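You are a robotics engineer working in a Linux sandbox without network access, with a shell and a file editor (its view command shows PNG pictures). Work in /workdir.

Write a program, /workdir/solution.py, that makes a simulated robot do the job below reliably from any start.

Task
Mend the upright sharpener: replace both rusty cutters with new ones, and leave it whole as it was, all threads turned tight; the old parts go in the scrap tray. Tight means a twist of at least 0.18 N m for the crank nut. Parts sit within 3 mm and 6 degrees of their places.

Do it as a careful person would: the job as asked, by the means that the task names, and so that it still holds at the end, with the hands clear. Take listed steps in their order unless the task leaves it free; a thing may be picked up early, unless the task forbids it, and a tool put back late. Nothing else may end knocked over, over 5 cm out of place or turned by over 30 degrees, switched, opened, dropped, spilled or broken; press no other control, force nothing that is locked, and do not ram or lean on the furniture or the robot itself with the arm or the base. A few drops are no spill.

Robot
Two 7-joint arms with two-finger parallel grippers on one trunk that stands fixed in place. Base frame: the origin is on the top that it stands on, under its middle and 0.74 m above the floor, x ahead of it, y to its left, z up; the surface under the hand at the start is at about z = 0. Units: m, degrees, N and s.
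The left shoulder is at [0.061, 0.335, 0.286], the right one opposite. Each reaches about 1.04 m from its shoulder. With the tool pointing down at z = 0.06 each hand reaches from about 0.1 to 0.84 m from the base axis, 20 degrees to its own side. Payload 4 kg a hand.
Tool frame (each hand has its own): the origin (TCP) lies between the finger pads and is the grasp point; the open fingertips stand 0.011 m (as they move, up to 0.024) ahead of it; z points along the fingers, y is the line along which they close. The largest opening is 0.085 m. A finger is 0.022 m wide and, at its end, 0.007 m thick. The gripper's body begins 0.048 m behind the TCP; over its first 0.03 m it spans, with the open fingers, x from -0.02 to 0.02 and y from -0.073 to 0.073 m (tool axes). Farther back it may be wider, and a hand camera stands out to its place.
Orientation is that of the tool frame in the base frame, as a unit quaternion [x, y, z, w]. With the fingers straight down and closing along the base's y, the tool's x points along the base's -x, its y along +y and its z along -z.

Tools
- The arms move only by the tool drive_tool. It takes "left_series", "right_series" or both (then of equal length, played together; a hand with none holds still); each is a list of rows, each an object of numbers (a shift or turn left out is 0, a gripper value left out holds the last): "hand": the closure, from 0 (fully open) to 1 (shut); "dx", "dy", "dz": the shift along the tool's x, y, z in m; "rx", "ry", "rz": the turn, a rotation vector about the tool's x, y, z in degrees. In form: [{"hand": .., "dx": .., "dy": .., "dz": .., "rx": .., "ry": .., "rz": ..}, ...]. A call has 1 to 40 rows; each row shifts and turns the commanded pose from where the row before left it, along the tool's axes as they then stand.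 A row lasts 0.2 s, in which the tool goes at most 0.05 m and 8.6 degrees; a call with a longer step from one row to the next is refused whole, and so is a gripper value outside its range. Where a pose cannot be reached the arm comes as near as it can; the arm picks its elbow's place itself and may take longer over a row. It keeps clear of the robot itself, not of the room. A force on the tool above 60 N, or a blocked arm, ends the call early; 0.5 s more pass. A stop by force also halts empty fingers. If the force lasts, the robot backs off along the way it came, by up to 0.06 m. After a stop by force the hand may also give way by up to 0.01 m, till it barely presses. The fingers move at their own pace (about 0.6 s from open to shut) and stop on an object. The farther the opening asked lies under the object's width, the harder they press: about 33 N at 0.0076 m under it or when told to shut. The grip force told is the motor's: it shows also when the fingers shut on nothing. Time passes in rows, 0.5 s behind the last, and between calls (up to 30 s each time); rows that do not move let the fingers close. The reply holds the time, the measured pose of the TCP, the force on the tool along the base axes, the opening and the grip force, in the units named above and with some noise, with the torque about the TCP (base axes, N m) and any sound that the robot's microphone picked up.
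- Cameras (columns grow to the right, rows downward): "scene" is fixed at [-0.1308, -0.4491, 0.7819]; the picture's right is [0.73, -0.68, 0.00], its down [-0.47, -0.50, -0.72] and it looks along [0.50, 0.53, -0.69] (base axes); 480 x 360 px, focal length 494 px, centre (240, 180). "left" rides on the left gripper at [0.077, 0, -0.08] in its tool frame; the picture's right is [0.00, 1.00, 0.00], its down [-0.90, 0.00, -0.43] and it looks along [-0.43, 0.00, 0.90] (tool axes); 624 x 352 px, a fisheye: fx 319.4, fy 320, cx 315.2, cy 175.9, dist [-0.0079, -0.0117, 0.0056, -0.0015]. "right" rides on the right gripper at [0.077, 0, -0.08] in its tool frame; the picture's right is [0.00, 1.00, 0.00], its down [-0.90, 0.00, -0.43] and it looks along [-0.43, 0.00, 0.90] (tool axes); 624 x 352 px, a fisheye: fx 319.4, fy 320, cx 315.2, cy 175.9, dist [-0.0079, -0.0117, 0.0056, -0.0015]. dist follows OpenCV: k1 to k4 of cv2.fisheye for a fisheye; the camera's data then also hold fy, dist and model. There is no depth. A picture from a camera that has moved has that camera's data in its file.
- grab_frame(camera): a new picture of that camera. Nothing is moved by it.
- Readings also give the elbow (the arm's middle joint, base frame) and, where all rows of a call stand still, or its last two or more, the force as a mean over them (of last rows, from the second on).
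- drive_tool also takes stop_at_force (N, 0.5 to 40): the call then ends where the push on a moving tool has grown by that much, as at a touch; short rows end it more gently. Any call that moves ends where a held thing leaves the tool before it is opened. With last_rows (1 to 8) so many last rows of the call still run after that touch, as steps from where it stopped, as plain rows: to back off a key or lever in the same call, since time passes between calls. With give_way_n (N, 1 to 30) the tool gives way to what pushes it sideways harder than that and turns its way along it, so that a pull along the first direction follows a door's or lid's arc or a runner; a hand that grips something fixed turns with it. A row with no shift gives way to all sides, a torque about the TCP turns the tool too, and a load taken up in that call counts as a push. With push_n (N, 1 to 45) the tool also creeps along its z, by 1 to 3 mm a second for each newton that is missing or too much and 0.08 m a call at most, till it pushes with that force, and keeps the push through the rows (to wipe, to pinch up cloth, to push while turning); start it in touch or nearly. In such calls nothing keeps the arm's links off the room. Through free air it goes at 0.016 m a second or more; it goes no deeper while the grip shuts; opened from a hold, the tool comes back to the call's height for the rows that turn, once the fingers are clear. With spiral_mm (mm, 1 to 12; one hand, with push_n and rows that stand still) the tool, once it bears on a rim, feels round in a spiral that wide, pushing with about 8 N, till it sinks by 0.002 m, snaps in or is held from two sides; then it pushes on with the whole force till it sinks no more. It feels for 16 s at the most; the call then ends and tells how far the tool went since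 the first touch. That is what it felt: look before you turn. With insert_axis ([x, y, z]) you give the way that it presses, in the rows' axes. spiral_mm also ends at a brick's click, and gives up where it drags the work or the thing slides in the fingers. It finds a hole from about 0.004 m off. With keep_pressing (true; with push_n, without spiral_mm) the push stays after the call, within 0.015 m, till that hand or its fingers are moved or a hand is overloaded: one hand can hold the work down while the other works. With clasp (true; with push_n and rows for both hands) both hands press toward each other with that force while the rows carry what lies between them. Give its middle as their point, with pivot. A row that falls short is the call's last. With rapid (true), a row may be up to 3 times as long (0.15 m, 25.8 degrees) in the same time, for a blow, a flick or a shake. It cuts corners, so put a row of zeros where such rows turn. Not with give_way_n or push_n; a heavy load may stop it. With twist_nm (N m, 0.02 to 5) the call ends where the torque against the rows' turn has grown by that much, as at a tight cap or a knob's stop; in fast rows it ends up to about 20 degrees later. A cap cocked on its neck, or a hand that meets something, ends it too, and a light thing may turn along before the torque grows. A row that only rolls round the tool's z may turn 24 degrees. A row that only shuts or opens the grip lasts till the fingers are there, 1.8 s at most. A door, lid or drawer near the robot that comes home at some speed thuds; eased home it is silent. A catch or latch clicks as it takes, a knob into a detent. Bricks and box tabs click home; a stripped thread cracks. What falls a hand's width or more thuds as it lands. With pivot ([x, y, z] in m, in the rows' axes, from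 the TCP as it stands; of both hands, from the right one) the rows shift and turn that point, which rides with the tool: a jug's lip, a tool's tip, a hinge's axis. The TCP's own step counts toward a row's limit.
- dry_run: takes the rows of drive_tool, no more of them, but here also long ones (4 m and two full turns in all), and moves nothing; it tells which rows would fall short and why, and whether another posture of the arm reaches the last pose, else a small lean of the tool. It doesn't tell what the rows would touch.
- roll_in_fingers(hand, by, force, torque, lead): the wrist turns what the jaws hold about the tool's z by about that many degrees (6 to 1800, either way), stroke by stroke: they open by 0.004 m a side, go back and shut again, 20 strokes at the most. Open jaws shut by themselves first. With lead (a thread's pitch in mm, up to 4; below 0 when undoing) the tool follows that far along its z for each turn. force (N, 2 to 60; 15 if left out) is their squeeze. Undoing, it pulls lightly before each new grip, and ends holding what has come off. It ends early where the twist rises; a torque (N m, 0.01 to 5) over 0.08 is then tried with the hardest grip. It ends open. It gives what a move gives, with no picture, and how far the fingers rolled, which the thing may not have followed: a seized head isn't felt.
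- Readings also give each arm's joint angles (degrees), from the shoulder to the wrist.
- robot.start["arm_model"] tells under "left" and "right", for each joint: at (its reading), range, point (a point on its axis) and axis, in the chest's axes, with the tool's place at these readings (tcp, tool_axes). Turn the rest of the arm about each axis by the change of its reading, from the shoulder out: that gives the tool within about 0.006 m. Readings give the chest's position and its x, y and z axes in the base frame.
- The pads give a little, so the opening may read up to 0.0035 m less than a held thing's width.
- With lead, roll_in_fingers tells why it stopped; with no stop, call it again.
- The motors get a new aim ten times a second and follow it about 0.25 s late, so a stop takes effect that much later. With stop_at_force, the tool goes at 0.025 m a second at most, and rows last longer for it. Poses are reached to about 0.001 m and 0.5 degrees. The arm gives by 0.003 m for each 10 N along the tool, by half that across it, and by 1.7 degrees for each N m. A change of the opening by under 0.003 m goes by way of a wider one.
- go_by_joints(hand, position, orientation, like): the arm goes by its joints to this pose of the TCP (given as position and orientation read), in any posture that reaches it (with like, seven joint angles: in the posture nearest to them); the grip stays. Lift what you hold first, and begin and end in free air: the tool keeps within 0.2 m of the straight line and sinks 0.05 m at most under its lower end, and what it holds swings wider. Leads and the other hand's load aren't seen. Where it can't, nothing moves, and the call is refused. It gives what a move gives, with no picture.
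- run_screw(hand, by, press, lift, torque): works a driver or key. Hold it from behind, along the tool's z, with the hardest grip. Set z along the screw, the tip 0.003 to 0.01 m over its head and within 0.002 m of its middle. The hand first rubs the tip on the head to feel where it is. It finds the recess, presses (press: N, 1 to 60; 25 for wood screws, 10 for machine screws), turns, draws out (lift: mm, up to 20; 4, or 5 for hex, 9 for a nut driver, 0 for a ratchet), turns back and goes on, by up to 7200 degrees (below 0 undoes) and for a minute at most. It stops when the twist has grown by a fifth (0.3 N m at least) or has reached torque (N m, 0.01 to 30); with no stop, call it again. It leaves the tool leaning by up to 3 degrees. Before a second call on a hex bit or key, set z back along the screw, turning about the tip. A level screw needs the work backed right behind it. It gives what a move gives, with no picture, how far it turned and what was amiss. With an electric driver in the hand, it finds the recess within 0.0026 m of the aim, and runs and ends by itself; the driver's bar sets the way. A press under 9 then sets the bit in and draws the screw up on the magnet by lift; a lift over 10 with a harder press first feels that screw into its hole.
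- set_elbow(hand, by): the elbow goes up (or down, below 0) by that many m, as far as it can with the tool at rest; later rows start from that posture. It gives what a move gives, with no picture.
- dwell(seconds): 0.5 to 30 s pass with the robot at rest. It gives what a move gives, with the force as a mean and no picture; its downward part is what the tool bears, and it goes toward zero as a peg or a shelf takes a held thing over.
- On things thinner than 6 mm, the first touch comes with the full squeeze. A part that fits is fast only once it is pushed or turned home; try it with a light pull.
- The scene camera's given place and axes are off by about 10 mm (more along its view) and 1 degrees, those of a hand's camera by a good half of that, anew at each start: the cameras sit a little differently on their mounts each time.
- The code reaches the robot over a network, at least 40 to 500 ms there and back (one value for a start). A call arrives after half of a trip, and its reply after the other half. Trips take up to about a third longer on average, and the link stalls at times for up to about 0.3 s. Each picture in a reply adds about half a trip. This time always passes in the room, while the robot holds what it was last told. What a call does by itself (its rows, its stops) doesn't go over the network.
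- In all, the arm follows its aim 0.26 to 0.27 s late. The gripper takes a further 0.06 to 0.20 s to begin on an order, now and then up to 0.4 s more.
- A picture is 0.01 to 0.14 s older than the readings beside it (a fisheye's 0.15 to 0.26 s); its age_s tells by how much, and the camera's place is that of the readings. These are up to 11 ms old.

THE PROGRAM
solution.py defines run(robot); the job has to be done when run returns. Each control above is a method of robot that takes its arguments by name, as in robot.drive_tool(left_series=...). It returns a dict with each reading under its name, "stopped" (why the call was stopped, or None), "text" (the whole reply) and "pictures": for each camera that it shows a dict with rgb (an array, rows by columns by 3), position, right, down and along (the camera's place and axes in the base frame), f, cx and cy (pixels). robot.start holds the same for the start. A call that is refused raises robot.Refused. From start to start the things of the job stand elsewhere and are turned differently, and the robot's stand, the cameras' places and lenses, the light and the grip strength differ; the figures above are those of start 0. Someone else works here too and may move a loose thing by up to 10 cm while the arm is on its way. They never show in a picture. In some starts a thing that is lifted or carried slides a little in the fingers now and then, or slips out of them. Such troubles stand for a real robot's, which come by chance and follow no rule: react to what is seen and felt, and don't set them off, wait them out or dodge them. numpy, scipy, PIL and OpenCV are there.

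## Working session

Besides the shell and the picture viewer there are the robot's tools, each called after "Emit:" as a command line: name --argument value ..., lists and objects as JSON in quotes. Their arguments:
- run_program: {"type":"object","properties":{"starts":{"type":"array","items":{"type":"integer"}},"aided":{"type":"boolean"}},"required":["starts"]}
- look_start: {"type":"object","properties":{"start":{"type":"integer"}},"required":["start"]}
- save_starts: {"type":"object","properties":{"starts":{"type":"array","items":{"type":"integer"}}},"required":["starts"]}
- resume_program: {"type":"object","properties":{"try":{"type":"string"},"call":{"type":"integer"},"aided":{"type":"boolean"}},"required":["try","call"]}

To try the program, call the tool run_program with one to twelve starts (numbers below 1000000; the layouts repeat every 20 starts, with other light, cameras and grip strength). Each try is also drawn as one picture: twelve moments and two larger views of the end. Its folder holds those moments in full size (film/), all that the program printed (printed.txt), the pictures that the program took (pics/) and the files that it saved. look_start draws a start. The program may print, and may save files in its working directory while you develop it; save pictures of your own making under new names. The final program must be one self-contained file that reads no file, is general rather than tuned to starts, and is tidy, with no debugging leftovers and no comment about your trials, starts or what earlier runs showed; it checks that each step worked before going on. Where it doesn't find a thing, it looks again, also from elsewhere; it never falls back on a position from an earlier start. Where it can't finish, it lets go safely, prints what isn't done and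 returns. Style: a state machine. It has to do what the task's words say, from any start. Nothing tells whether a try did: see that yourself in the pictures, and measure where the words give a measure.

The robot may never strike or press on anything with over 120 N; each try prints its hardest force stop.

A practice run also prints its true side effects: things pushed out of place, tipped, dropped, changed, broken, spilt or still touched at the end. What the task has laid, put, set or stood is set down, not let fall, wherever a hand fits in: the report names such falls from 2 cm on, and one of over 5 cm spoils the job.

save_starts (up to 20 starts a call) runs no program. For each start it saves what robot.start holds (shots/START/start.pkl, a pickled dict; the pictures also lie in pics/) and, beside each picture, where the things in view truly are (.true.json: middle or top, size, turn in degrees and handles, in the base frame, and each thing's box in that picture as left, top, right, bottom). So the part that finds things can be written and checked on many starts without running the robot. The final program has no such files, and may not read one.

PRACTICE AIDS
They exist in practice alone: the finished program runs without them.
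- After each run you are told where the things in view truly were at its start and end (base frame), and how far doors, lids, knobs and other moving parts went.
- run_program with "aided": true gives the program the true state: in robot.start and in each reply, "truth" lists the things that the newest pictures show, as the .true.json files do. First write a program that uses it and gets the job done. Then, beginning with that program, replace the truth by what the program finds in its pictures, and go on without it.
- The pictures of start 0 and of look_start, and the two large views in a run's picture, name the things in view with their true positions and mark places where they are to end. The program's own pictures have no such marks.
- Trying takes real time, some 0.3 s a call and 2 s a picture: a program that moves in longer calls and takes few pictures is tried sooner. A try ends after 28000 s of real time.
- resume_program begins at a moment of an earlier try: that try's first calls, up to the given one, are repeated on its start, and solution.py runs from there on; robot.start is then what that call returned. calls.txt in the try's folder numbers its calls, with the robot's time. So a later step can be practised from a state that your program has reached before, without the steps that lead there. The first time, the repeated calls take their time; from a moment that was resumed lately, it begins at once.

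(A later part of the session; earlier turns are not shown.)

```bash
cd /workdir/dev && wc -l p*.py hooks.py && cat build.sh lg.sh && cat p0_head.py p1_arm.py
```

```text
   14 p0_head.py
  180 p1_arm.py
  129 p2_picture.py
   97 p3_shapes.py
  300 p4_bench.py
  267 p5_hand.py
  427 p6_job.py
   57 hooks.py
 1471 total
#!/bin/bash
# build.sh final | dev "DEV dict"
cd /workdir/dev
python3 - "$@" <<'P'
import sys
parts=['p0_head.py','p1_arm.py','p2_picture.py','p3_shapes.py','p4_bench.py','p5_hand.py','p6_job.py']
s='\n\n\n'.join(open(p).read().strip('\n') for p in parts)+'\n'
if sys.argv[1]!='final': s+='\nDEV=%s\n'%(sys.argv[2] if len(sys.argv)>2 else '{}')+open('hooks.py').read()+(open(sys.argv[3]).read() if len(sys.argv)>3 else '')
open('/workdir/solution.py','w').write(s); compile(s,'s','exec'); print(len(s.split('\n')),'lines')
P
#!/bin/bash
# lg.sh RUN_startS 'from pattern' N
grep -v picture /workdir/runs/$1/log.txt | sed 's/ J \[[^]]*\]//; s/stopped in row/@/; s/(right hand): the force on the tool changed by as much as was asked;.*/TOUCH/; s/(right hand): the torque grew by the amount asked;.*/TWIST/; s/stop_at_force/saf/' | awk "/$2/{f=1} f" | cut -c1-${4:-170} | head -$3
"""Mend the upright sharpener: take it apart, swap its two cutters, and put it together again.

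The right hand does the work and its camera all the looking; the left arm only keeps out of the way.
Lengths are in metres and angles in degrees, in the base frame, unless a name says otherwise.
"""
import math
from dataclasses import dataclass, replace
from enum import Enum
from functools import cached_property, partial

import cv2
import numpy as np
from scipy.optimize import least_squares
from scipy.spatial.transform import Rotation
# ---------------------------------------------------------------- geometry

UP = np.array([0.0, 0.0, 1.0])
TOOL_DOWN = np.diag([-1.0, 1.0, -1.0])


def turn(axis, degrees):
    return Rotation.from_euler(axis, degrees, degrees=True).as_matrix()


def tool_axes(yaw, pitch=0.0):
    """Fingers down, the camera behind the heading `yaw`; `pitch` leans the wrist toward that heading."""
    return turn("z", yaw) @ TOOL_DOWN @ turn("y", pitch)


def heading(yaw):
    return np.array([math.cos(math.radians(yaw)), math.sin(math.radians(yaw)), 0.0])


def bearing(v):
    return math.degrees(math.atan2(v[1], v[0]))


def wrap(angle, period=360.0):
    return (angle + period / 2) % period - period / 2


def unit(v):
    return v / (np.linalg.norm(v, axis=-1, keepdims=True) + 1e-12)


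def at_height(p, z):
    return np.array([p[0], p[1], z], float)


def flat_distance(a, b):
    return float(np.hypot(a[0] - b[0], a[1] - b[1]))


@dataclass
class Pose:
    position: np.ndarray
    yaw: float
    pitch: float = 0.0

    @property
    def axes(self):
        return tool_axes(self.yaw, self.pitch)

    def raised(self, by):
        return replace(self, position=self.position + by * UP)

    def lifted_to(self, z):
        return replace(self, position=at_height(self.position, z))

    def toward(self, goal, step, swing):
        """Even steps from here to the goal, none longer than `step` metres and `swing` degrees."""
        first, last = (np.r_[pose.position, pose.yaw, pose.pitch] for pose in (self, goal))
        count = max(np.linalg.norm((last - first)[:3]) / step, np.hypot(*(last - first)[3:]) / swing)
        return [Pose(row[:3], *row[3:]) for row in np.linspace(first, last, max(1, math.ceil(count - 1e-6)) + 1)[1:]]


class Trouble(Exception):
    """A step did not work out."""


# ---------------------------------------------------------------- the arm

MAX_OPENING = 0.0855
UPPER_ARM, FOREARM, WRIST_TO_TCP = 0.421, 0.314, 0.310
GIVE = np.array([0.00015, 0.00015, 0.0003])     # metres for each newton


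def closure(opening):
    return float(np.clip(1 - opening / MAX_OPENING, 0, 1))


class Arm:
    """One arm. Rows start from the commanded pose, so it keeps an estimate of that: `aim`."""

    def __init__(self, robot, side):
        self.robot, self.side, self.reply = robot, side, robot.start
        self.shoulder = np.array(robot.start["chest position"]) + robot.start["arm_model"][side]["point"][1]
        self.adopt_reading()

    def reading(self, name):
        return self.reply[f"{self.side}_{name}"]

    @property
    def position(self):
        return np.array(self.reading("position"), float)

    @property
    def axes(self):
        return Rotation.from_quat(self.reading("orientation")).as_matrix()

    @property
    def force(self):
        return np.array(self.reading("contact_force"), float)

    @property
    def opening(self):
        return self.reading("grip_width")

    def adopt_reading(self):
        axes = self.axes
        pose = Pose(self.position - GIVE * self.force, bearing(axes[:, 1]) - 90, math.degrees(math.asin(axes[2, 0])))
        self.aim, self.aim_axes, self.doubt = self.wound(pose), axes, 0.002 ** 2

    def wound(self, pose):
        """The same pose, its yaw changed by whole turns to the one that the last joint can hold."""
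        middle = bearing(pose.position - WRIST_TO_TCP * pose.axes[:, 2] - self.shoulder) - 180
        return replace(pose, yaw=middle + wrap(pose.yaw - middle))

    def strain(self, positions, axes):
        """How awkward these poses are with the elbow on top: 0 at ease, 1 close to a joint's limit."""
        wrist = positions - WRIST_TO_TCP * axes[:, 2] - self.shoulder
        span = np.linalg.norm(wrist, axis=-1, keepdims=True)
        along = (UPPER_ARM ** 2 - FOREARM ** 2 + span ** 2) / (2 * span)
        aside = np.sqrt(np.maximum(UPPER_ARM ** 2 - along ** 2, 0))
        elbow = along * unit(wrist) + aside * unit(UP - wrist[..., 2:] * wrist / span ** 2)
        x, y, z = np.moveaxis(unit(wrist - elbow) @ axes, -1, 0)
        measures = ((span[..., 0], 0.62, 0.71), (span[..., 0], 0.33, 0.265),
                    ((elbow[..., :2] * unit(wrist[..., :2])).sum(axis=-1), 0.08, 0.01),
                    (np.degrees(np.arccos(z)), 90, 110), (np.degrees(np.abs(np.arctan2(y, x))), 100, 150))
        return np.max([np.maximum((value - easy) / (limit - easy), 0) for value, easy, limit in measures], axis=0)

    def drive(self, rows, **options):
        """Returns why the rows were cut short, or None."""
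        self.reply = self.robot.drive_tool(**{f"{self.side}_series": rows}, **options)
        return self.reply["stopped"]

    def rows_through(self, waypoints, step, swing):
        rows, last, axes = [], self.aim, self.aim_axes
        for goal in waypoints:
            for pose in last.toward(goal, step, swing):
                shift = axes.T @ (pose.position - last.position)
                twist = Rotation.from_matrix(axes.T @ pose.axes).as_rotvec(degrees=True)
                pieces = max(1, math.ceil(np.linalg.norm(twist) / 8.55))
                rows += [dict(zip(("dx", "dy", "dz", "rx", "ry", "rz"), map(float, np.r_[shift, twist] / pieces)))] * pieces
                last, axes = pose, pose.axes
        return rows

    def move(self, *waypoints, opening=None, step=0.04, swing=8.0, **options):
        """Go through the poses. Returns why it was stopped, or None on arrival."""
        rows = self.rows_through(waypoints, step, swing)
        if opening is not None:
            rows[0] = dict(rows[0], hand=closure(opening))
        stopped = None
        while rows and not stopped:
            stopped, rows = self.drive(rows[:40], **options), rows[40:]
        return self.arrive(waypoints[-1], stopped, 0.0006 if step <= 0.005 or "stop_at_force" in options else 0.003)

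    def arrive(self, goal, stopped, scatter):
        """Weigh the reading, which scatters that much, against the pose that was asked for."""
        miss = self.position - GIVE * self.force - goal.position
        skew = Rotation.from_matrix(goal.axes.T @ self.axes).as_rotvec()
        if stopped or np.linalg.norm(miss) > 0.008 or np.linalg.norm(skew) > 0.06:
            self.adopt_reading()
            return stopped or "out of reach"
        gain = self.doubt / (self.doubt + scatter ** 2)
        self.aim = replace(goal, position=goal.position + gain * miss)
        self.aim_axes = goal.axes @ Rotation.from_rotvec(gain * skew).as_matrix()
        self.doubt = (1 - gain) * self.doubt + 0.0002 ** 2
        return None

    def roll(self, degrees, rise=0.0, swing=20.0, **options):
        """Turn the upright tool anticlockwise, seen from above, while it rises."""
        count = math.ceil(abs(degrees) / swing)
        stopped = self.drive([{"rz": -degrees / count, "dz": -rise / count}] * count, **options)
        return self.arrive(replace(self.aim.raised(rise), yaw=self.aim.yaw + degrees), stopped, 0.003)

    def go_by_joints(self, pose, like):
        self.reply = self.robot.go_by_joints(hand=self.side, position=list(map(float, pose.position)), like=like,
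                                             orientation=list(map(float, Rotation.from_matrix(pose.axes).as_quat())))
        self.adopt_reading()

    def set_opening(self, opening):
        self.drive([{"hand": closure(opening)}])
        return self.opening
```

```bash
cd /workdir/dev && cat p2_picture.py p3_shapes.py
```

```text
# ---------------------------------------------------------------- pictures

HIDDEN, TABLE, GREY, BLACK, RED, BROWN, YELLOW, OTHER = range(8)


def disc(radius):
    return cv2.getStructuringElement(cv2.MORPH_ELLIPSE, (2 * radius + 1, 2 * radius + 1))


def blur(image, sigma):
    return cv2.GaussianBlur(image, (0, 0), sigma)


def gradient(image, sigma):
    """The image gradient as complex numbers."""
    smooth = blur(image, sigma)
    return (cv2.Sobel(smooth, cv2.CV_32F, 1, 0) + 1j * cv2.Sobel(smooth, cv2.CV_32F, 0, 1)) / 8


def blobs(mask):
    """Each connected region of the mask, as a mask, the largest first."""
    _, index, stats, _ = cv2.connectedComponentsWithStats(mask.astype(np.uint8), connectivity=4)
    for i in np.argsort(-stats[1:, cv2.CC_STAT_AREA]) + 1:
        yield index == i


class Picture:
    """A fisheye picture of the hand camera, with each pixel's material and its edges.

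    `mount` is shared by all pictures and corrects the camera's stated pose: a shift, then a
    rotation vector, both in the camera's axes.
    """

    def __init__(self, shot, opening, mount):
        self.shot, self.mount = shot, mount
        self.stated_axes = Rotation.from_matrix(np.array([shot["right"], shot["down"], shot["along"]]).T).as_matrix()
        self.rgb = np.asarray(shot["rgb"], np.float32)
        self.shade = np.log(self.rgb + 12)
        self.visible = self.clear_of_fingers(opening)
        self.material = self.sort_materials()
        self.edge_maps = {}

    @property
    def position(self):
        return self.shot["position"] + self.stated_axes @ self.mount[:3]

    @property
    def axes(self):
        return self.stated_axes @ Rotation.from_rotvec(self.mount[3:]).as_matrix()

    def project(self, points):
        """Pixels of base-frame points, as column + 1j * row."""
        x, y, z = np.moveaxis((points - self.position) @ self.axes, -1, 0)
        radius = np.hypot(x, y) + 1e-9
        angle = np.arctan2(radius, z)
        scale = angle * np.polyval([*self.shot["dist"][::-1], 1.0], np.minimum(angle, 1.3) ** 2) / radius
        return self.shot["cx"] + self.shot["f"] * x * scale + 1j * (self.shot["cy"] + self.shot["fy"] * y * scale)

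    def sample(self, image, pixels):
        """The nearest values of an image; zero outside it."""
        column, row = np.rint(pixels.real).astype(int), np.rint(pixels.imag).astype(int)
        height, width = image.shape
        inside = (column >= 0) & (column < width) & (row >= 0) & (row < height)
        return image[np.clip(row, 0, height - 1), np.clip(column, 0, width - 1)] * inside

    def interpolate(self, image, pixels):
        return cv2.remap(image, pixels.real.astype(np.float32), pixels.imag.astype(np.float32), cv2.INTER_LINEAR)

    def edges_at(self, pixels, sigma):
        """Edge strength up to about 1, whatever the contrast; its phase is twice the edge's normal."""
        sigma = max(0.8, round(sigma * 2) / 2)
        if sigma not in self.edge_maps:
            slope = gradient(self.shade, sigma) * sigma
            around = blur((np.abs(slope) ** 2).mean(axis=2), 2.5 * sigma)
            field = (slope ** 2).mean(axis=2) / (2.5 * around + 0.02 ** 2)
            self.edge_maps[sigma] = np.dstack([field.real, field.imag]).astype(np.float32)
        return self.interpolate(self.edge_maps[sigma], pixels) @ np.array([1, 1j], np.complex64)

    @cached_property
    def steel(self):
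        """Near 1 on grey surfaces with a fine pattern, such as a new cutter's teeth."""
        grey = self.shade.mean(axis=2)
        pattern = np.minimum(np.abs(blur(grey, 0.6) - blur(grey, 1.3)) / 0.03, 1)
        coloured = cv2.dilate(((self.material > BLACK) | ~self.visible).astype(np.uint8), disc(2))
        return blur(pattern * (1 - coloured), 1.2)

    @cached_property
    def rust(self):
        return blur(np.isin(self.material, (RED, BROWN, BLACK)).astype(np.float32), 1.2)

    @cached_property
    def redness(self):
        red, green, _ = cv2.split(blur(self.rgb, 0.7))
        return (red - green) / (red + green + 30)

    def material_at(self, points):
        return self.sample(self.material, self.project(points))

    def clear_of_fingers(self, opening):
        row, column = np.indices(self.rgb.shape[:2])
        side = np.abs(column - self.shot["cx"])
        pad = opening * 1250
        fingers = (row > 203 + pad * 0.12) & (side > pad - 20 - 0.1 * (row - 203)) & (side < pad + 45 + 0.4 * (row - 203))
        links = (row > 262 + 0.4 * np.maximum(side - pad - 105, 0)) & (side > pad - 20)
        return ~(fingers | links | (row > 330) | (np.hypot(side, row - self.shot["cy"]) > 330))

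    def sort_materials(self):
        colour = blur(self.rgb, 0.8) + 4
        grey = self.shade.mean(axis=2)
        slope = gradient(grey, 0.9)
        rough = blur(np.abs(slope - gradient(grey, 2.0)), 1.0)
        smooth = self.visible & (rough < 0.008) & (np.abs(slope) < 0.03)
        dull = (colour.min(axis=2) > 0.6 * colour.max(axis=2)) & (colour.max(axis=2) > 50)
        widest = next(blobs(cv2.erode((smooth & dull).astype(np.uint8), disc(3))), self.visible)
        colour /= np.median(colour[widest], axis=0)
        hue, saturation, value = cv2.split(cv2.cvtColor(colour, cv2.COLOR_RGB2HSV))
        material = np.full(hue.shape, OTHER, np.uint8)
        material[saturation < 0.24] = GREY
        material[(saturation >= 0.24) & ((hue < 13) | (hue > 340))] = RED
        material[(saturation >= 0.24) & (hue >= 13) & (hue < 36)] = BROWN
        material[(saturation >= 0.24) & (hue >= 36) & (hue < 70)] = YELLOW
        material[(saturation < 0.4) & (value < 0.33)] = BLACK
        plain = smooth & (saturation < 0.14) & (value > 0.4) & (value < 1.5)
        for region in blobs(cv2.morphologyEx(plain.astype(np.uint8), cv2.MORPH_OPEN, disc(2))):
            if region.sum() < 500:
                break
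            if np.median(value[region]) < 1.15:
                material[region] = TABLE
        return material * self.visible
# ---------------------------------------------------------------- shapes, and finding them by their edges

CIRCLE = np.exp(2j * np.pi * np.arange(24) / 24)


def lift(xy, z):
    return np.stack(np.broadcast_arrays(xy.real, xy.imag, z), axis=-1)


class Prism:
    """A convex upright prism, in millimetres. With no height it is just a line on a surface."""

    def __init__(self, corners, low, high, weight=1.0):
        self.corners, self.low, self.high, self.weight = np.array(corners) / 1000, low / 1000, high / 1000, weight
        self.outward = -1j * np.exp(1j * np.angle(np.roll(self.corners, -1) - self.corners))
        self.normals = np.vstack([lift(self.outward, 0), UP, -UP])
        self.limits = np.r_[(self.corners * self.outward.conj()).real, self.high, -self.low]
        self.vertices = np.vstack([lift(self.corners, self.low), lift(self.corners, self.high)])

    def edges(self, eye):
        """Both ends of the rims' segments and of the silhouette's sides."""
        here, after = self.corners, np.roll(self.corners, -1)
        facing = ((complex(*eye[:2]) - here) * self.outward.conj()).real > 0
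        grazed = here[facing != np.roll(facing, 1)]
        return (np.vstack([lift(here, self.low), lift(here, self.high), lift(grazed, self.low)]),
                np.vstack([lift(after, self.low), lift(after, self.high), lift(grazed, self.high)]))

    def hides(self, points, eye):
        room = self.limits - 0.0003 - points @ self.normals.T
        rate = (eye - points) @ self.normals.T + 1e-12
        enter = np.where(rate < 0, room / rate, 0).max(axis=1)
        leave = np.where(rate > 0, room / rate, 1).min(axis=1)
        return enter < leave


def cylinder(radius, low, high, at=0, weight=1.0):
    return Prism(at + radius * CIRCLE, low, high, weight)


def box(length, width, low, high, at=0, weight=1.0):
    corners = np.array([complex(x * length, y * width) for x, y in ((1, 1), (-1, 1), (-1, -1), (1, -1))])
    return Prism(at + corners / 2, low, high, weight)


def outline(shape, eye, count=160):
    """Points spread over the edges that the eye sees, with their tangents."""
    edges = [prism.edges(eye) for prism in shape]
    starts, ends = (np.vstack(part) for part in zip(*edges))
    weights = np.concatenate([np.full(len(e[0]), prism.weight) for e, prism in zip(edges, shape)])
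    run = np.r_[0, np.cumsum(np.linalg.norm(ends - starts, axis=1) * weights)]
    along = (np.arange(count) + 0.5) / count * run[-1]
    i = np.searchsorted(run, along) - 1
    points = starts[i] + ((along - run[i]) / (run[i + 1] - run[i]))[:, None] * (ends - starts)[i]
    seen = ~np.any([prism.hides(points, eye) for prism in shape], axis=0)
    return points[seen], unit(ends - starts)[i][seen]


def edge_agreement(shape, pictures, origin, axes, shifts, softness):
    """How well the pictures' edges bear out the shape at each shift from the origin: 0 to about 1."""
    total, weight = np.zeros(len(shifts)), 1e-9
    for picture in pictures:
        points, tangents = outline(shape, axes.T @ (picture.position - origin))
        points = origin + points @ axes.T
        pixels = picture.project(points)
        direction = picture.project(points + 0.001 * tangents @ axes.T) - pixels
        slide = np.array([picture.project(points + 0.001 * axis) - pixels for axis in np.eye(3)]) * 1000
        keep = picture.sample(picture.visible, pixels)
        if keep.sum() < 0.3 * len(keep) or not keep.any():
            continue
        scale = picture.shot["f"] / np.linalg.norm(points.mean(axis=0) - picture.position)
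        found = picture.edges_at(pixels[keep] + shifts @ slide[:, keep], softness * scale)
        length = np.abs(direction[keep]) + 1e-9
        total -= (found @ (direction[keep].conj() ** 2 / length)).real
        weight += length.sum()
    return total / weight


def flat_shifts(reach, step):
    ticks = np.arange(-round(reach / step), round(reach / step) + 1) * step
    grid = (ticks[:, None] + 1j * ticks).ravel()
    return lift(grid[np.abs(grid) <= reach + step], 0)


def match(agreement, origin, axes, reach, turns=(0,), softness=0.0006):
    """Slide and turn a pose on the level till `agreement` is highest. Returns (that value, origin, axes)."""
    coarse = max(softness, reach / 25)
    stages = [(reach, coarse, turns)]
    swing = abs(turns[1] - turns[0]) / 2 if len(turns) > 1 else 0
    for span, step in ((2 * coarse, coarse / 2), (coarse / 2, 0.00015)):
        stages.append((span, step, (-swing, -swing / 2, 0, swing / 2, swing) if swing else (0,)))
        swing /= 3
    for span, step, angles in stages:
        shifts = flat_shifts(span, step)
        scores = np.array([agreement(origin, turn("z", angle) @ axes, shifts, max(softness, step)) for angle in angles])
        i, k = np.unravel_index(scores.argmax(), scores.shape)
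        origin, axes = origin + shifts[k], turn("z", angles[i]) @ axes
    return scores[i, k], origin, axes
```

```bash
cd /workdir/dev && cat p4_bench.py
```

```text
# ---------------------------------------------------------------- the things of the job

LEVEL = np.eye(3)
ON_ITS_SIDE = turn("y", 90)
TRAY_FLOOR = 0.004
NUT_HOME = 0.131        # the height of the nut's top when it is tight
SPINDLE_TIP = 0.133
PIN_OFFSET = 0.0175
CONVINCING = 0.33   # the score from which a fit is believed
SCREWS = np.array([(x * 0.0461, y * 0.0362, 0.011) for x in (1, -1) for y in (1, -1)])


@dataclass(eq=False)
class Kind:
    """A sort of thing. Its shape lies about the middle of its main body, z along the bore."""
    name: str
    shape: list
    materials: tuple
    radius: float
    height: float
    period: float = 0           # degrees after which it looks the same when upright; 0 if round
    softness: float = 0.0006    # of its edges
    surface: str = ""           # the map of a Picture that shows it when it lies on its side
    seat: float = 0.0           # height of its middle in the sharpener
    grip: float = 0.0           # the TCP's height over its middle
    opening: float = 0.0        # of the fingers that come for it


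CUTTER_SHAPE = [cylinder(8.3, -21, 21), cylinder(2.7, 21, 21, weight=2)]
NEW_CUTTER = Kind("new cutter", CUTTER_SHAPE, (GREY, BLACK), 0.0087, 0.042, softness=0.001, surface="steel",
                  seat=0.061, grip=0.029, opening=0.034)
RUSTY_CUTTER = replace(NEW_CUTTER, name="rusty cutter", materials=(RED, BROWN, BLACK), surface="rust")
NUT = Kind("crank nut", [cylinder(15.7, -7.5, 7.5), cylinder(6, 7.5, 7.5, weight=2)], (YELLOW, BROWN), 0.0157, 0.015,
           seat=0.1235, grip=0.018, opening=0.046)
CRANK = Kind("crank", [cylinder(11.5, -7, 7), cylinder(6, 7, 7), box(56, 12, -3, 0, at=36), cylinder(7.6, 0, 23.5, at=58)],
             (GREY, BLACK), 0.0115, 0.014, period=360, seat=0.109, grip=0.0185, opening=0.042)
BELL = Kind("bell housing", [cylinder(33, -34, 23), cylinder(11.5, 23, 34), cylinder(6, 34, 34)], (RED,), 0.033, 0.068,
            seat=0.068, grip=0.027, opening=MAX_OPENING)
TRAY = Kind("scrap tray", [box(148, 108, -14, 14)], (YELLOW, BROWN), 0.054, 0.028, period=180, softness=0.0015)
BOARD = Kind("cutter board", [box(110, 50, -6, 6), cylinder(2, 6, 18, at=25), cylinder(2, 6, 18, at=-25)],
             (BROWN, YELLOW), 0.025, 0.012, period=180, softness=0.001)
STAND = Kind("sharpener", [box(110, 90, 2, 11), cylinder(33, 11, 40, weight=0.3), cylinder(6, 40, 133, weight=0.3)],
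             (RED,), 0.045, 0.0, period=180, softness=0.0012)


def rests(kind):
    """The ways in which such a thing may be found: (axes, height of its middle, period of its looks)."""
    floors = {NEW_CUTTER: (0.0, BOARD.height), RUSTY_CUTTER: (0.0, TRAY_FLOOR)}.get(kind, (0.0,))
    ways = [(LEVEL, floor + kind.height / 2, kind.period) for floor in floors]
    return ways + [(ON_ITS_SIDE, kind.radius, 180)] * bool(kind.surface)


def body_agreement(kind, pictures, origin, axes, shifts, _softness):
    """How much more of its surface the pictures show on a lying cutter than just around it."""
    along, across = np.meshgrid(np.linspace(-1, 1, 21), np.linspace(-1, 1, 9))
    rim = (np.abs(along) == 1) | (np.abs(across) == 1)
    total = np.zeros(len(shifts))
    for picture in pictures:
        sideways = unit(np.cross(axes[:, 2], picture.position - origin))
        for margin, sign in ((-0.001, 1.0), (0.004, -1.0)):
            points = (origin + np.outer(along[rim] * (kind.height / 2 + margin), axes[:, 2])
                      + np.outer(across[rim] * (kind.radius + margin), sideways))
            pixels = picture.project(points + shifts[:, None])
            total += sign * picture.interpolate(getattr(picture, kind.surface), pixels).mean(axis=1)
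    return total / max(len(pictures), 1)


@dataclass(eq=False)
class Thing:
    kind: Kind
    middle: np.ndarray
    axes: np.ndarray
    score: float = 1.0

    @property
    def upright(self):
        return self.axes[2, 2] > 0.9

    @property
    def yaw(self):
        """Where its x axis points, or its top end if it lies."""
        return bearing(self.axes[:, 0 if self.upright else 2])

    def place(self, points):
        return self.middle + points @ self.axes.T

    def solids(self):
        return [self.place(prism.vertices) for prism in self.kind.shape if prism.high > prism.low]

    def fill(self, pictures):
        """The share of its top that the pictures show in its own material; steel sides mirror other colours."""
        tops = [solid[len(solid) // 2:] for solid in self.solids()]
        points = np.vstack([0.7 * top + 0.3 * top.mean(axis=0) for top in tops])
        seen = np.array([picture.material_at(points) for picture in pictures])
        return np.isin(seen, self.kind.materials).sum() / max(np.sum(seen != HIDDEN), len(points) / 2)

    def fitted(self, pictures, reach, swing=0):
        """The same thing where the pictures show it best, within `reach` and `swing` of here."""
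        turns = np.linspace(-swing, swing, 5) if swing and (self.kind.period or not self.upright) else (0,)
        agreement = (partial(edge_agreement, self.kind.shape, pictures) if self.upright
                     else partial(body_agreement, self.kind, pictures))
        score, middle, axes = match(agreement, self.middle, self.axes, reach, turns, self.kind.softness)
        thing = Thing(self.kind, middle, axes)
        thing.score = score * thing.fill(pictures) if self.upright else score
        return thing

    def hides(self, point, eye):
        point, eye = (np.array([point, eye]) - self.middle) @ self.axes
        return any(prism.hides(point[None], eye)[0] for prism in self.kind.shape)


def best_views(pictures, point, others):
    """The five nearest pictures in which none of the other things hides the point."""
    showing = [picture for picture in pictures if picture.material_at(point) != HIDDEN
               and not any(thing.hides(point, picture.position) for thing in others if thing.kind is not TRAY)]
    return sorted(showing, key=lambda picture: np.linalg.norm(picture.position - point))[:5]


def slant(cutter, pictures, end):
    """How far the lines on one end (+1 or -1) of a lying cutter slant: flutes do, gear teeth don't."""
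    along, across = np.meshgrid(end * 0.016 + np.arange(-12, 13) * 0.0004, np.arange(-18, 19) * 0.0004)
    axis = cutter.axes[:, 2]
    offsets = np.dstack([along, across, np.sqrt(0.008 ** 2 - across ** 2)]) @ np.array([axis, np.cross(UP, axis), UP])
    values = []
    for picture in pictures:
        slope = gradient(picture.interpolate(picture.shade.mean(axis=2), picture.project(cutter.middle + offsets)), 1.2)[:, 6:-6]
        values.append((slope ** 2).imag.sum() / ((np.abs(slope) ** 2).sum() + 1e-9))
    return float(np.median(values))


# ---------------------------------------------------------------- a plan of the bench

CELL = 0.003
PLAN_CORNER = np.array([-0.06, -0.72])
PLAN = lift(np.add.outer(np.arange(270), 1j * np.arange(420)) * CELL + complex(*PLAN_CORNER), 0)
WORK_AREA = (np.abs(PLAN[..., 0] - 0.34) < 0.24) & (np.abs(PLAN[..., 1] + 0.085) < 0.465)


def cells(points):
    return np.rint((points[..., :2] - PLAN_CORNER) / CELL).astype(np.int32)


def heights_of(things):
    """The plan with the height of each thing over its footprint."""
    heights = np.zeros(PLAN.shape[:2], np.float32)
    for solid in (solid for thing in things for solid in thing.solids()):
        layer = np.zeros_like(heights)
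        cv2.fillConvexPoly(layer, cv2.convexHull(cells(solid)[:, ::-1].copy()), float(solid[:, 2].max()))
        np.maximum(heights, layer, out=heights)
    return heights


def likely_cells(pictures, materials, height):
    """For each cell, how well the views agree that one of the materials is there at that height."""
    seen = np.array([picture.material_at(PLAN + height * UP) for picture in pictures])
    votes = np.isin(seen, materials).sum(axis=0) - 2.0 * (seen == TABLE).sum(axis=0)
    return np.clip(votes / np.maximum((seen != HIDDEN).sum(axis=0), 3), 0, 1).astype(np.float32)


def stencil(kind, axes):
    """A filter that answers to the thing's footprint with something else around it."""
    footprint = heights_of([Thing(kind, PLAN[45, 45] + UP, axes)])[:91, :91] > 0
    inner, near, far = (cv2.dilate(footprint.astype(np.float32), disc(radius)) for radius in (0, 2, 5))
    return inner / inner.sum() - 0.8 * (far - near) / (far - near).sum()


def guesses(kind, rest, likely, weight, count):
    """Things of this kind where the likely cells have their footprint, the likeliest first."""
    axes, height, period = rest
    poses = [turn("z", yaw) @ axes for yaw in range(0, period or 1, 15)]
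    answers = np.array([cv2.filter2D(likely, -1, stencil(kind, pose)) * weight for pose in poses])
    for _ in range(count):
        pose, i, k = np.unravel_index(answers.argmax(), answers.shape)
        if answers[pose, i, k] < 0.15:
            return
        answers[:, np.linalg.norm(PLAN - PLAN[i, k], axis=2) < 2 * kind.radius] = 0
        yield Thing(kind, PLAN[i, k] + height * UP, poses[pose])


def covered_cells(pictures, things):
    """Where something other than these things keeps the table from being seen."""
    seen = np.array([picture.material_at(PLAN) for picture in pictures])
    bare = (seen == TABLE).sum(axis=0) >= np.maximum(0.25 * (seen != HIDDEN).sum(axis=0), 1)
    known = cv2.dilate((heights_of(things) > 0).astype(np.uint8), disc(4)) > 0
    return cv2.morphologyEx((~bare & ~known).astype(np.uint8), cv2.MORPH_OPEN, disc(2))


def clutter(pictures, things):
    """Guessed heights of all that is not one of these things: the wider, the higher."""
    covered = covered_cells(pictures, things)
    inside = CELL * cv2.distanceTransform(cv2.morphologyEx(covered, cv2.MORPH_CLOSE, disc(6)), cv2.DIST_L2, 5)
    return covered * np.minimum(0.03 + 2 * inside, 0.27)


def search(kind, count, pictures, others):
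    """Up to `count` things of this kind that the pictures show beside the other things."""
    too_wide = cv2.morphologyEx(covered_cells(pictures, others), cv2.MORPH_OPEN, disc(round(kind.radius / CELL) + 6))
    area = WORK_AREA & (too_wide == 0) & (heights_of([thing for thing in others if thing.kind is not TRAY]) < 0.03)
    found = []
    for rest in rests(kind):
        axes, height, _ = rest
        likely = likely_cells(pictures, kind.materials, height + 0.35 * kind.height * axes[2, 2])
        found += [guess.fitted(best_views(pictures, guess.middle, others), 0.004 + kind.radius / 5, 10)
                  for guess in guesses(kind, rest, likely, area, 2 + 3 * count)]
    chosen = []
    for thing in sorted(found, key=lambda thing: -thing.score):
        if thing.score > CONVINCING and all(flat_distance(thing.middle, other.middle) > 1.9 * kind.radius for other in chosen):
            chosen.append(thing)
    return chosen[:count]


def sharpener_guesses(pictures):
    """Red plates with something red high over their middle."""
    tall = blur(likely_cells(pictures, STAND.materials, BELL.seat), 4)
    return guesses(STAND, rests(STAND)[0], likely_cells(pictures, STAND.materials, SCREWS[0, 2]), WORK_AREA * tall, 3)


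class Room:
    """For each height, how far each cell is from the nearest thing that reaches up to it."""
    STOREY = 0.004

    def __init__(self, heights):
        self.gaps = CELL * np.array([cv2.distanceTransform((heights <= z).astype(np.uint8), cv2.DIST_L2, 3).clip(0, 99)
                                     for z in np.arange(0, 0.3, self.STOREY)])

    def clearance(self, points):
        """The least gap of each set of points."""
        index = np.concatenate([(points[..., 2:] / self.STOREY).astype(np.int32) - 1, cells(points)], axis=-1)
        return self.gaps[tuple(np.moveaxis(index.clip(0, np.array(self.gaps.shape) - 1), -1, 0))].min(axis=-1)


# ---------------------------------------------------------------- the camera's mount, from the sharpener

NUT_TOP = [cylinder(15.7, 116, 131, weight=0.5), cylinder(6, 131, 131, weight=2)]
LANDMARKS = np.vstack([SCREWS, NUT_HOME * UP, SCREWS.mean(axis=0)])
SPINDLE_MARK, PLATE_MARK = 4, 5
HEAD = [cylinder(36, 0, 94), cylinder(19, 94, 134), box(62, 24, 100, 136, at=40), box(62, 24, 100, 136, at=-40)]


def screw_pixel(picture, point):
    """The middle of the bright screw head near this point of the red plate, or None."""
    pixel = picture.project(point)
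    radius = abs(picture.project(point + 0.0036 * picture.axes[:, 0]) - pixel)
    ticks = np.linspace(-1.8, 1.8, 19)
    patch = ticks[:, None] + 1j * ticks
    ring = (np.abs(patch) > 1.35) & (np.abs(patch) < 1.7)
    for _ in range(6):
        redness = picture.interpolate(picture.redness, pixel + radius * patch)
        around = np.median(redness[ring])
        contrast = around - redness[np.abs(patch) < 1.2].min()
        if contrast < 0.08:
            return None
        weight = np.clip(((around - redness) / contrast - 0.25) / 0.35, 0, 1) * (np.abs(patch) < 1.5)
        pixel += radius * (weight * patch).sum() / weight.sum()
    return pixel if weight[ring].mean() < 0.08 and picture.sample(picture.visible, pixel) else None


def sightings(picture, stand, rough):
    """The landmarks that the picture shows, as (number, pixel)."""
    shapes = [(NUT_TOP, SPINDLE_MARK)] + [(STAND.shape[:1], PLATE_MARK)] * rough
    for shape, mark in shapes:
        score, origin, _ = match(partial(edge_agreement, shape, [picture]), stand.middle, stand.axes,
                                 0.022 if rough else 0.003, softness=0.0012 if rough else 0.0006)
        if score > 0.22:
            yield mark, picture.project(origin + LANDMARKS[mark])
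    eye = stand.axes.T @ (picture.position - stand.middle)
    for mark, screw in enumerate([] if rough else SCREWS):
        pixel = None if any(part.hides(screw[None], eye)[0] for part in HEAD) else screw_pixel(picture, stand.place(screw))
        if pixel is not None:
            yield mark, pixel


def calibrate(pictures, mount, guess):
    """Fit the mount and the sharpener's pose to its landmarks. Returns the sharpener, or None."""
    def stand_at(values):
        return Thing(STAND, at_height(values[6:], 0), turn("z", math.degrees(values[8])))

    def misses(values):
        mount[:] = values[:6]
        points = stand_at(values).place(LANDMARKS)
        errors = np.array([picture.project(points[mark]) - pixel for picture, mark, pixel in seen])
        return np.r_[errors.real, errors.imag, (values - first) * 5]

    near = [picture for picture in pictures if flat_distance(picture.position, guess.middle) < 0.22]
    values = first = np.r_[np.zeros(6), guess.middle[:2], math.radians(guess.yaw)]
    mount[:] = 0
    for rough in (True, False, False):
        seen = [(picture, *mark) for picture in near for mark in sightings(picture, stand_at(values), rough)]
        if len(seen) < 6:
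            break
        values = least_squares(misses, values, loss="soft_l1" if rough else "cauchy", f_scale=0.5, x_scale=0.001).x
        if rough:
            mount[:] = values[:6]
            values[8] = math.radians(stand_at(values).fitted(near, 0.002, 10).yaw)
        errors = np.hypot(*misses(values)[:-9].reshape(2, -1))
    else:
        if np.sum(errors < 1.0) >= 14:
            return stand_at(values)
    mount[:] = 0
    return None
```

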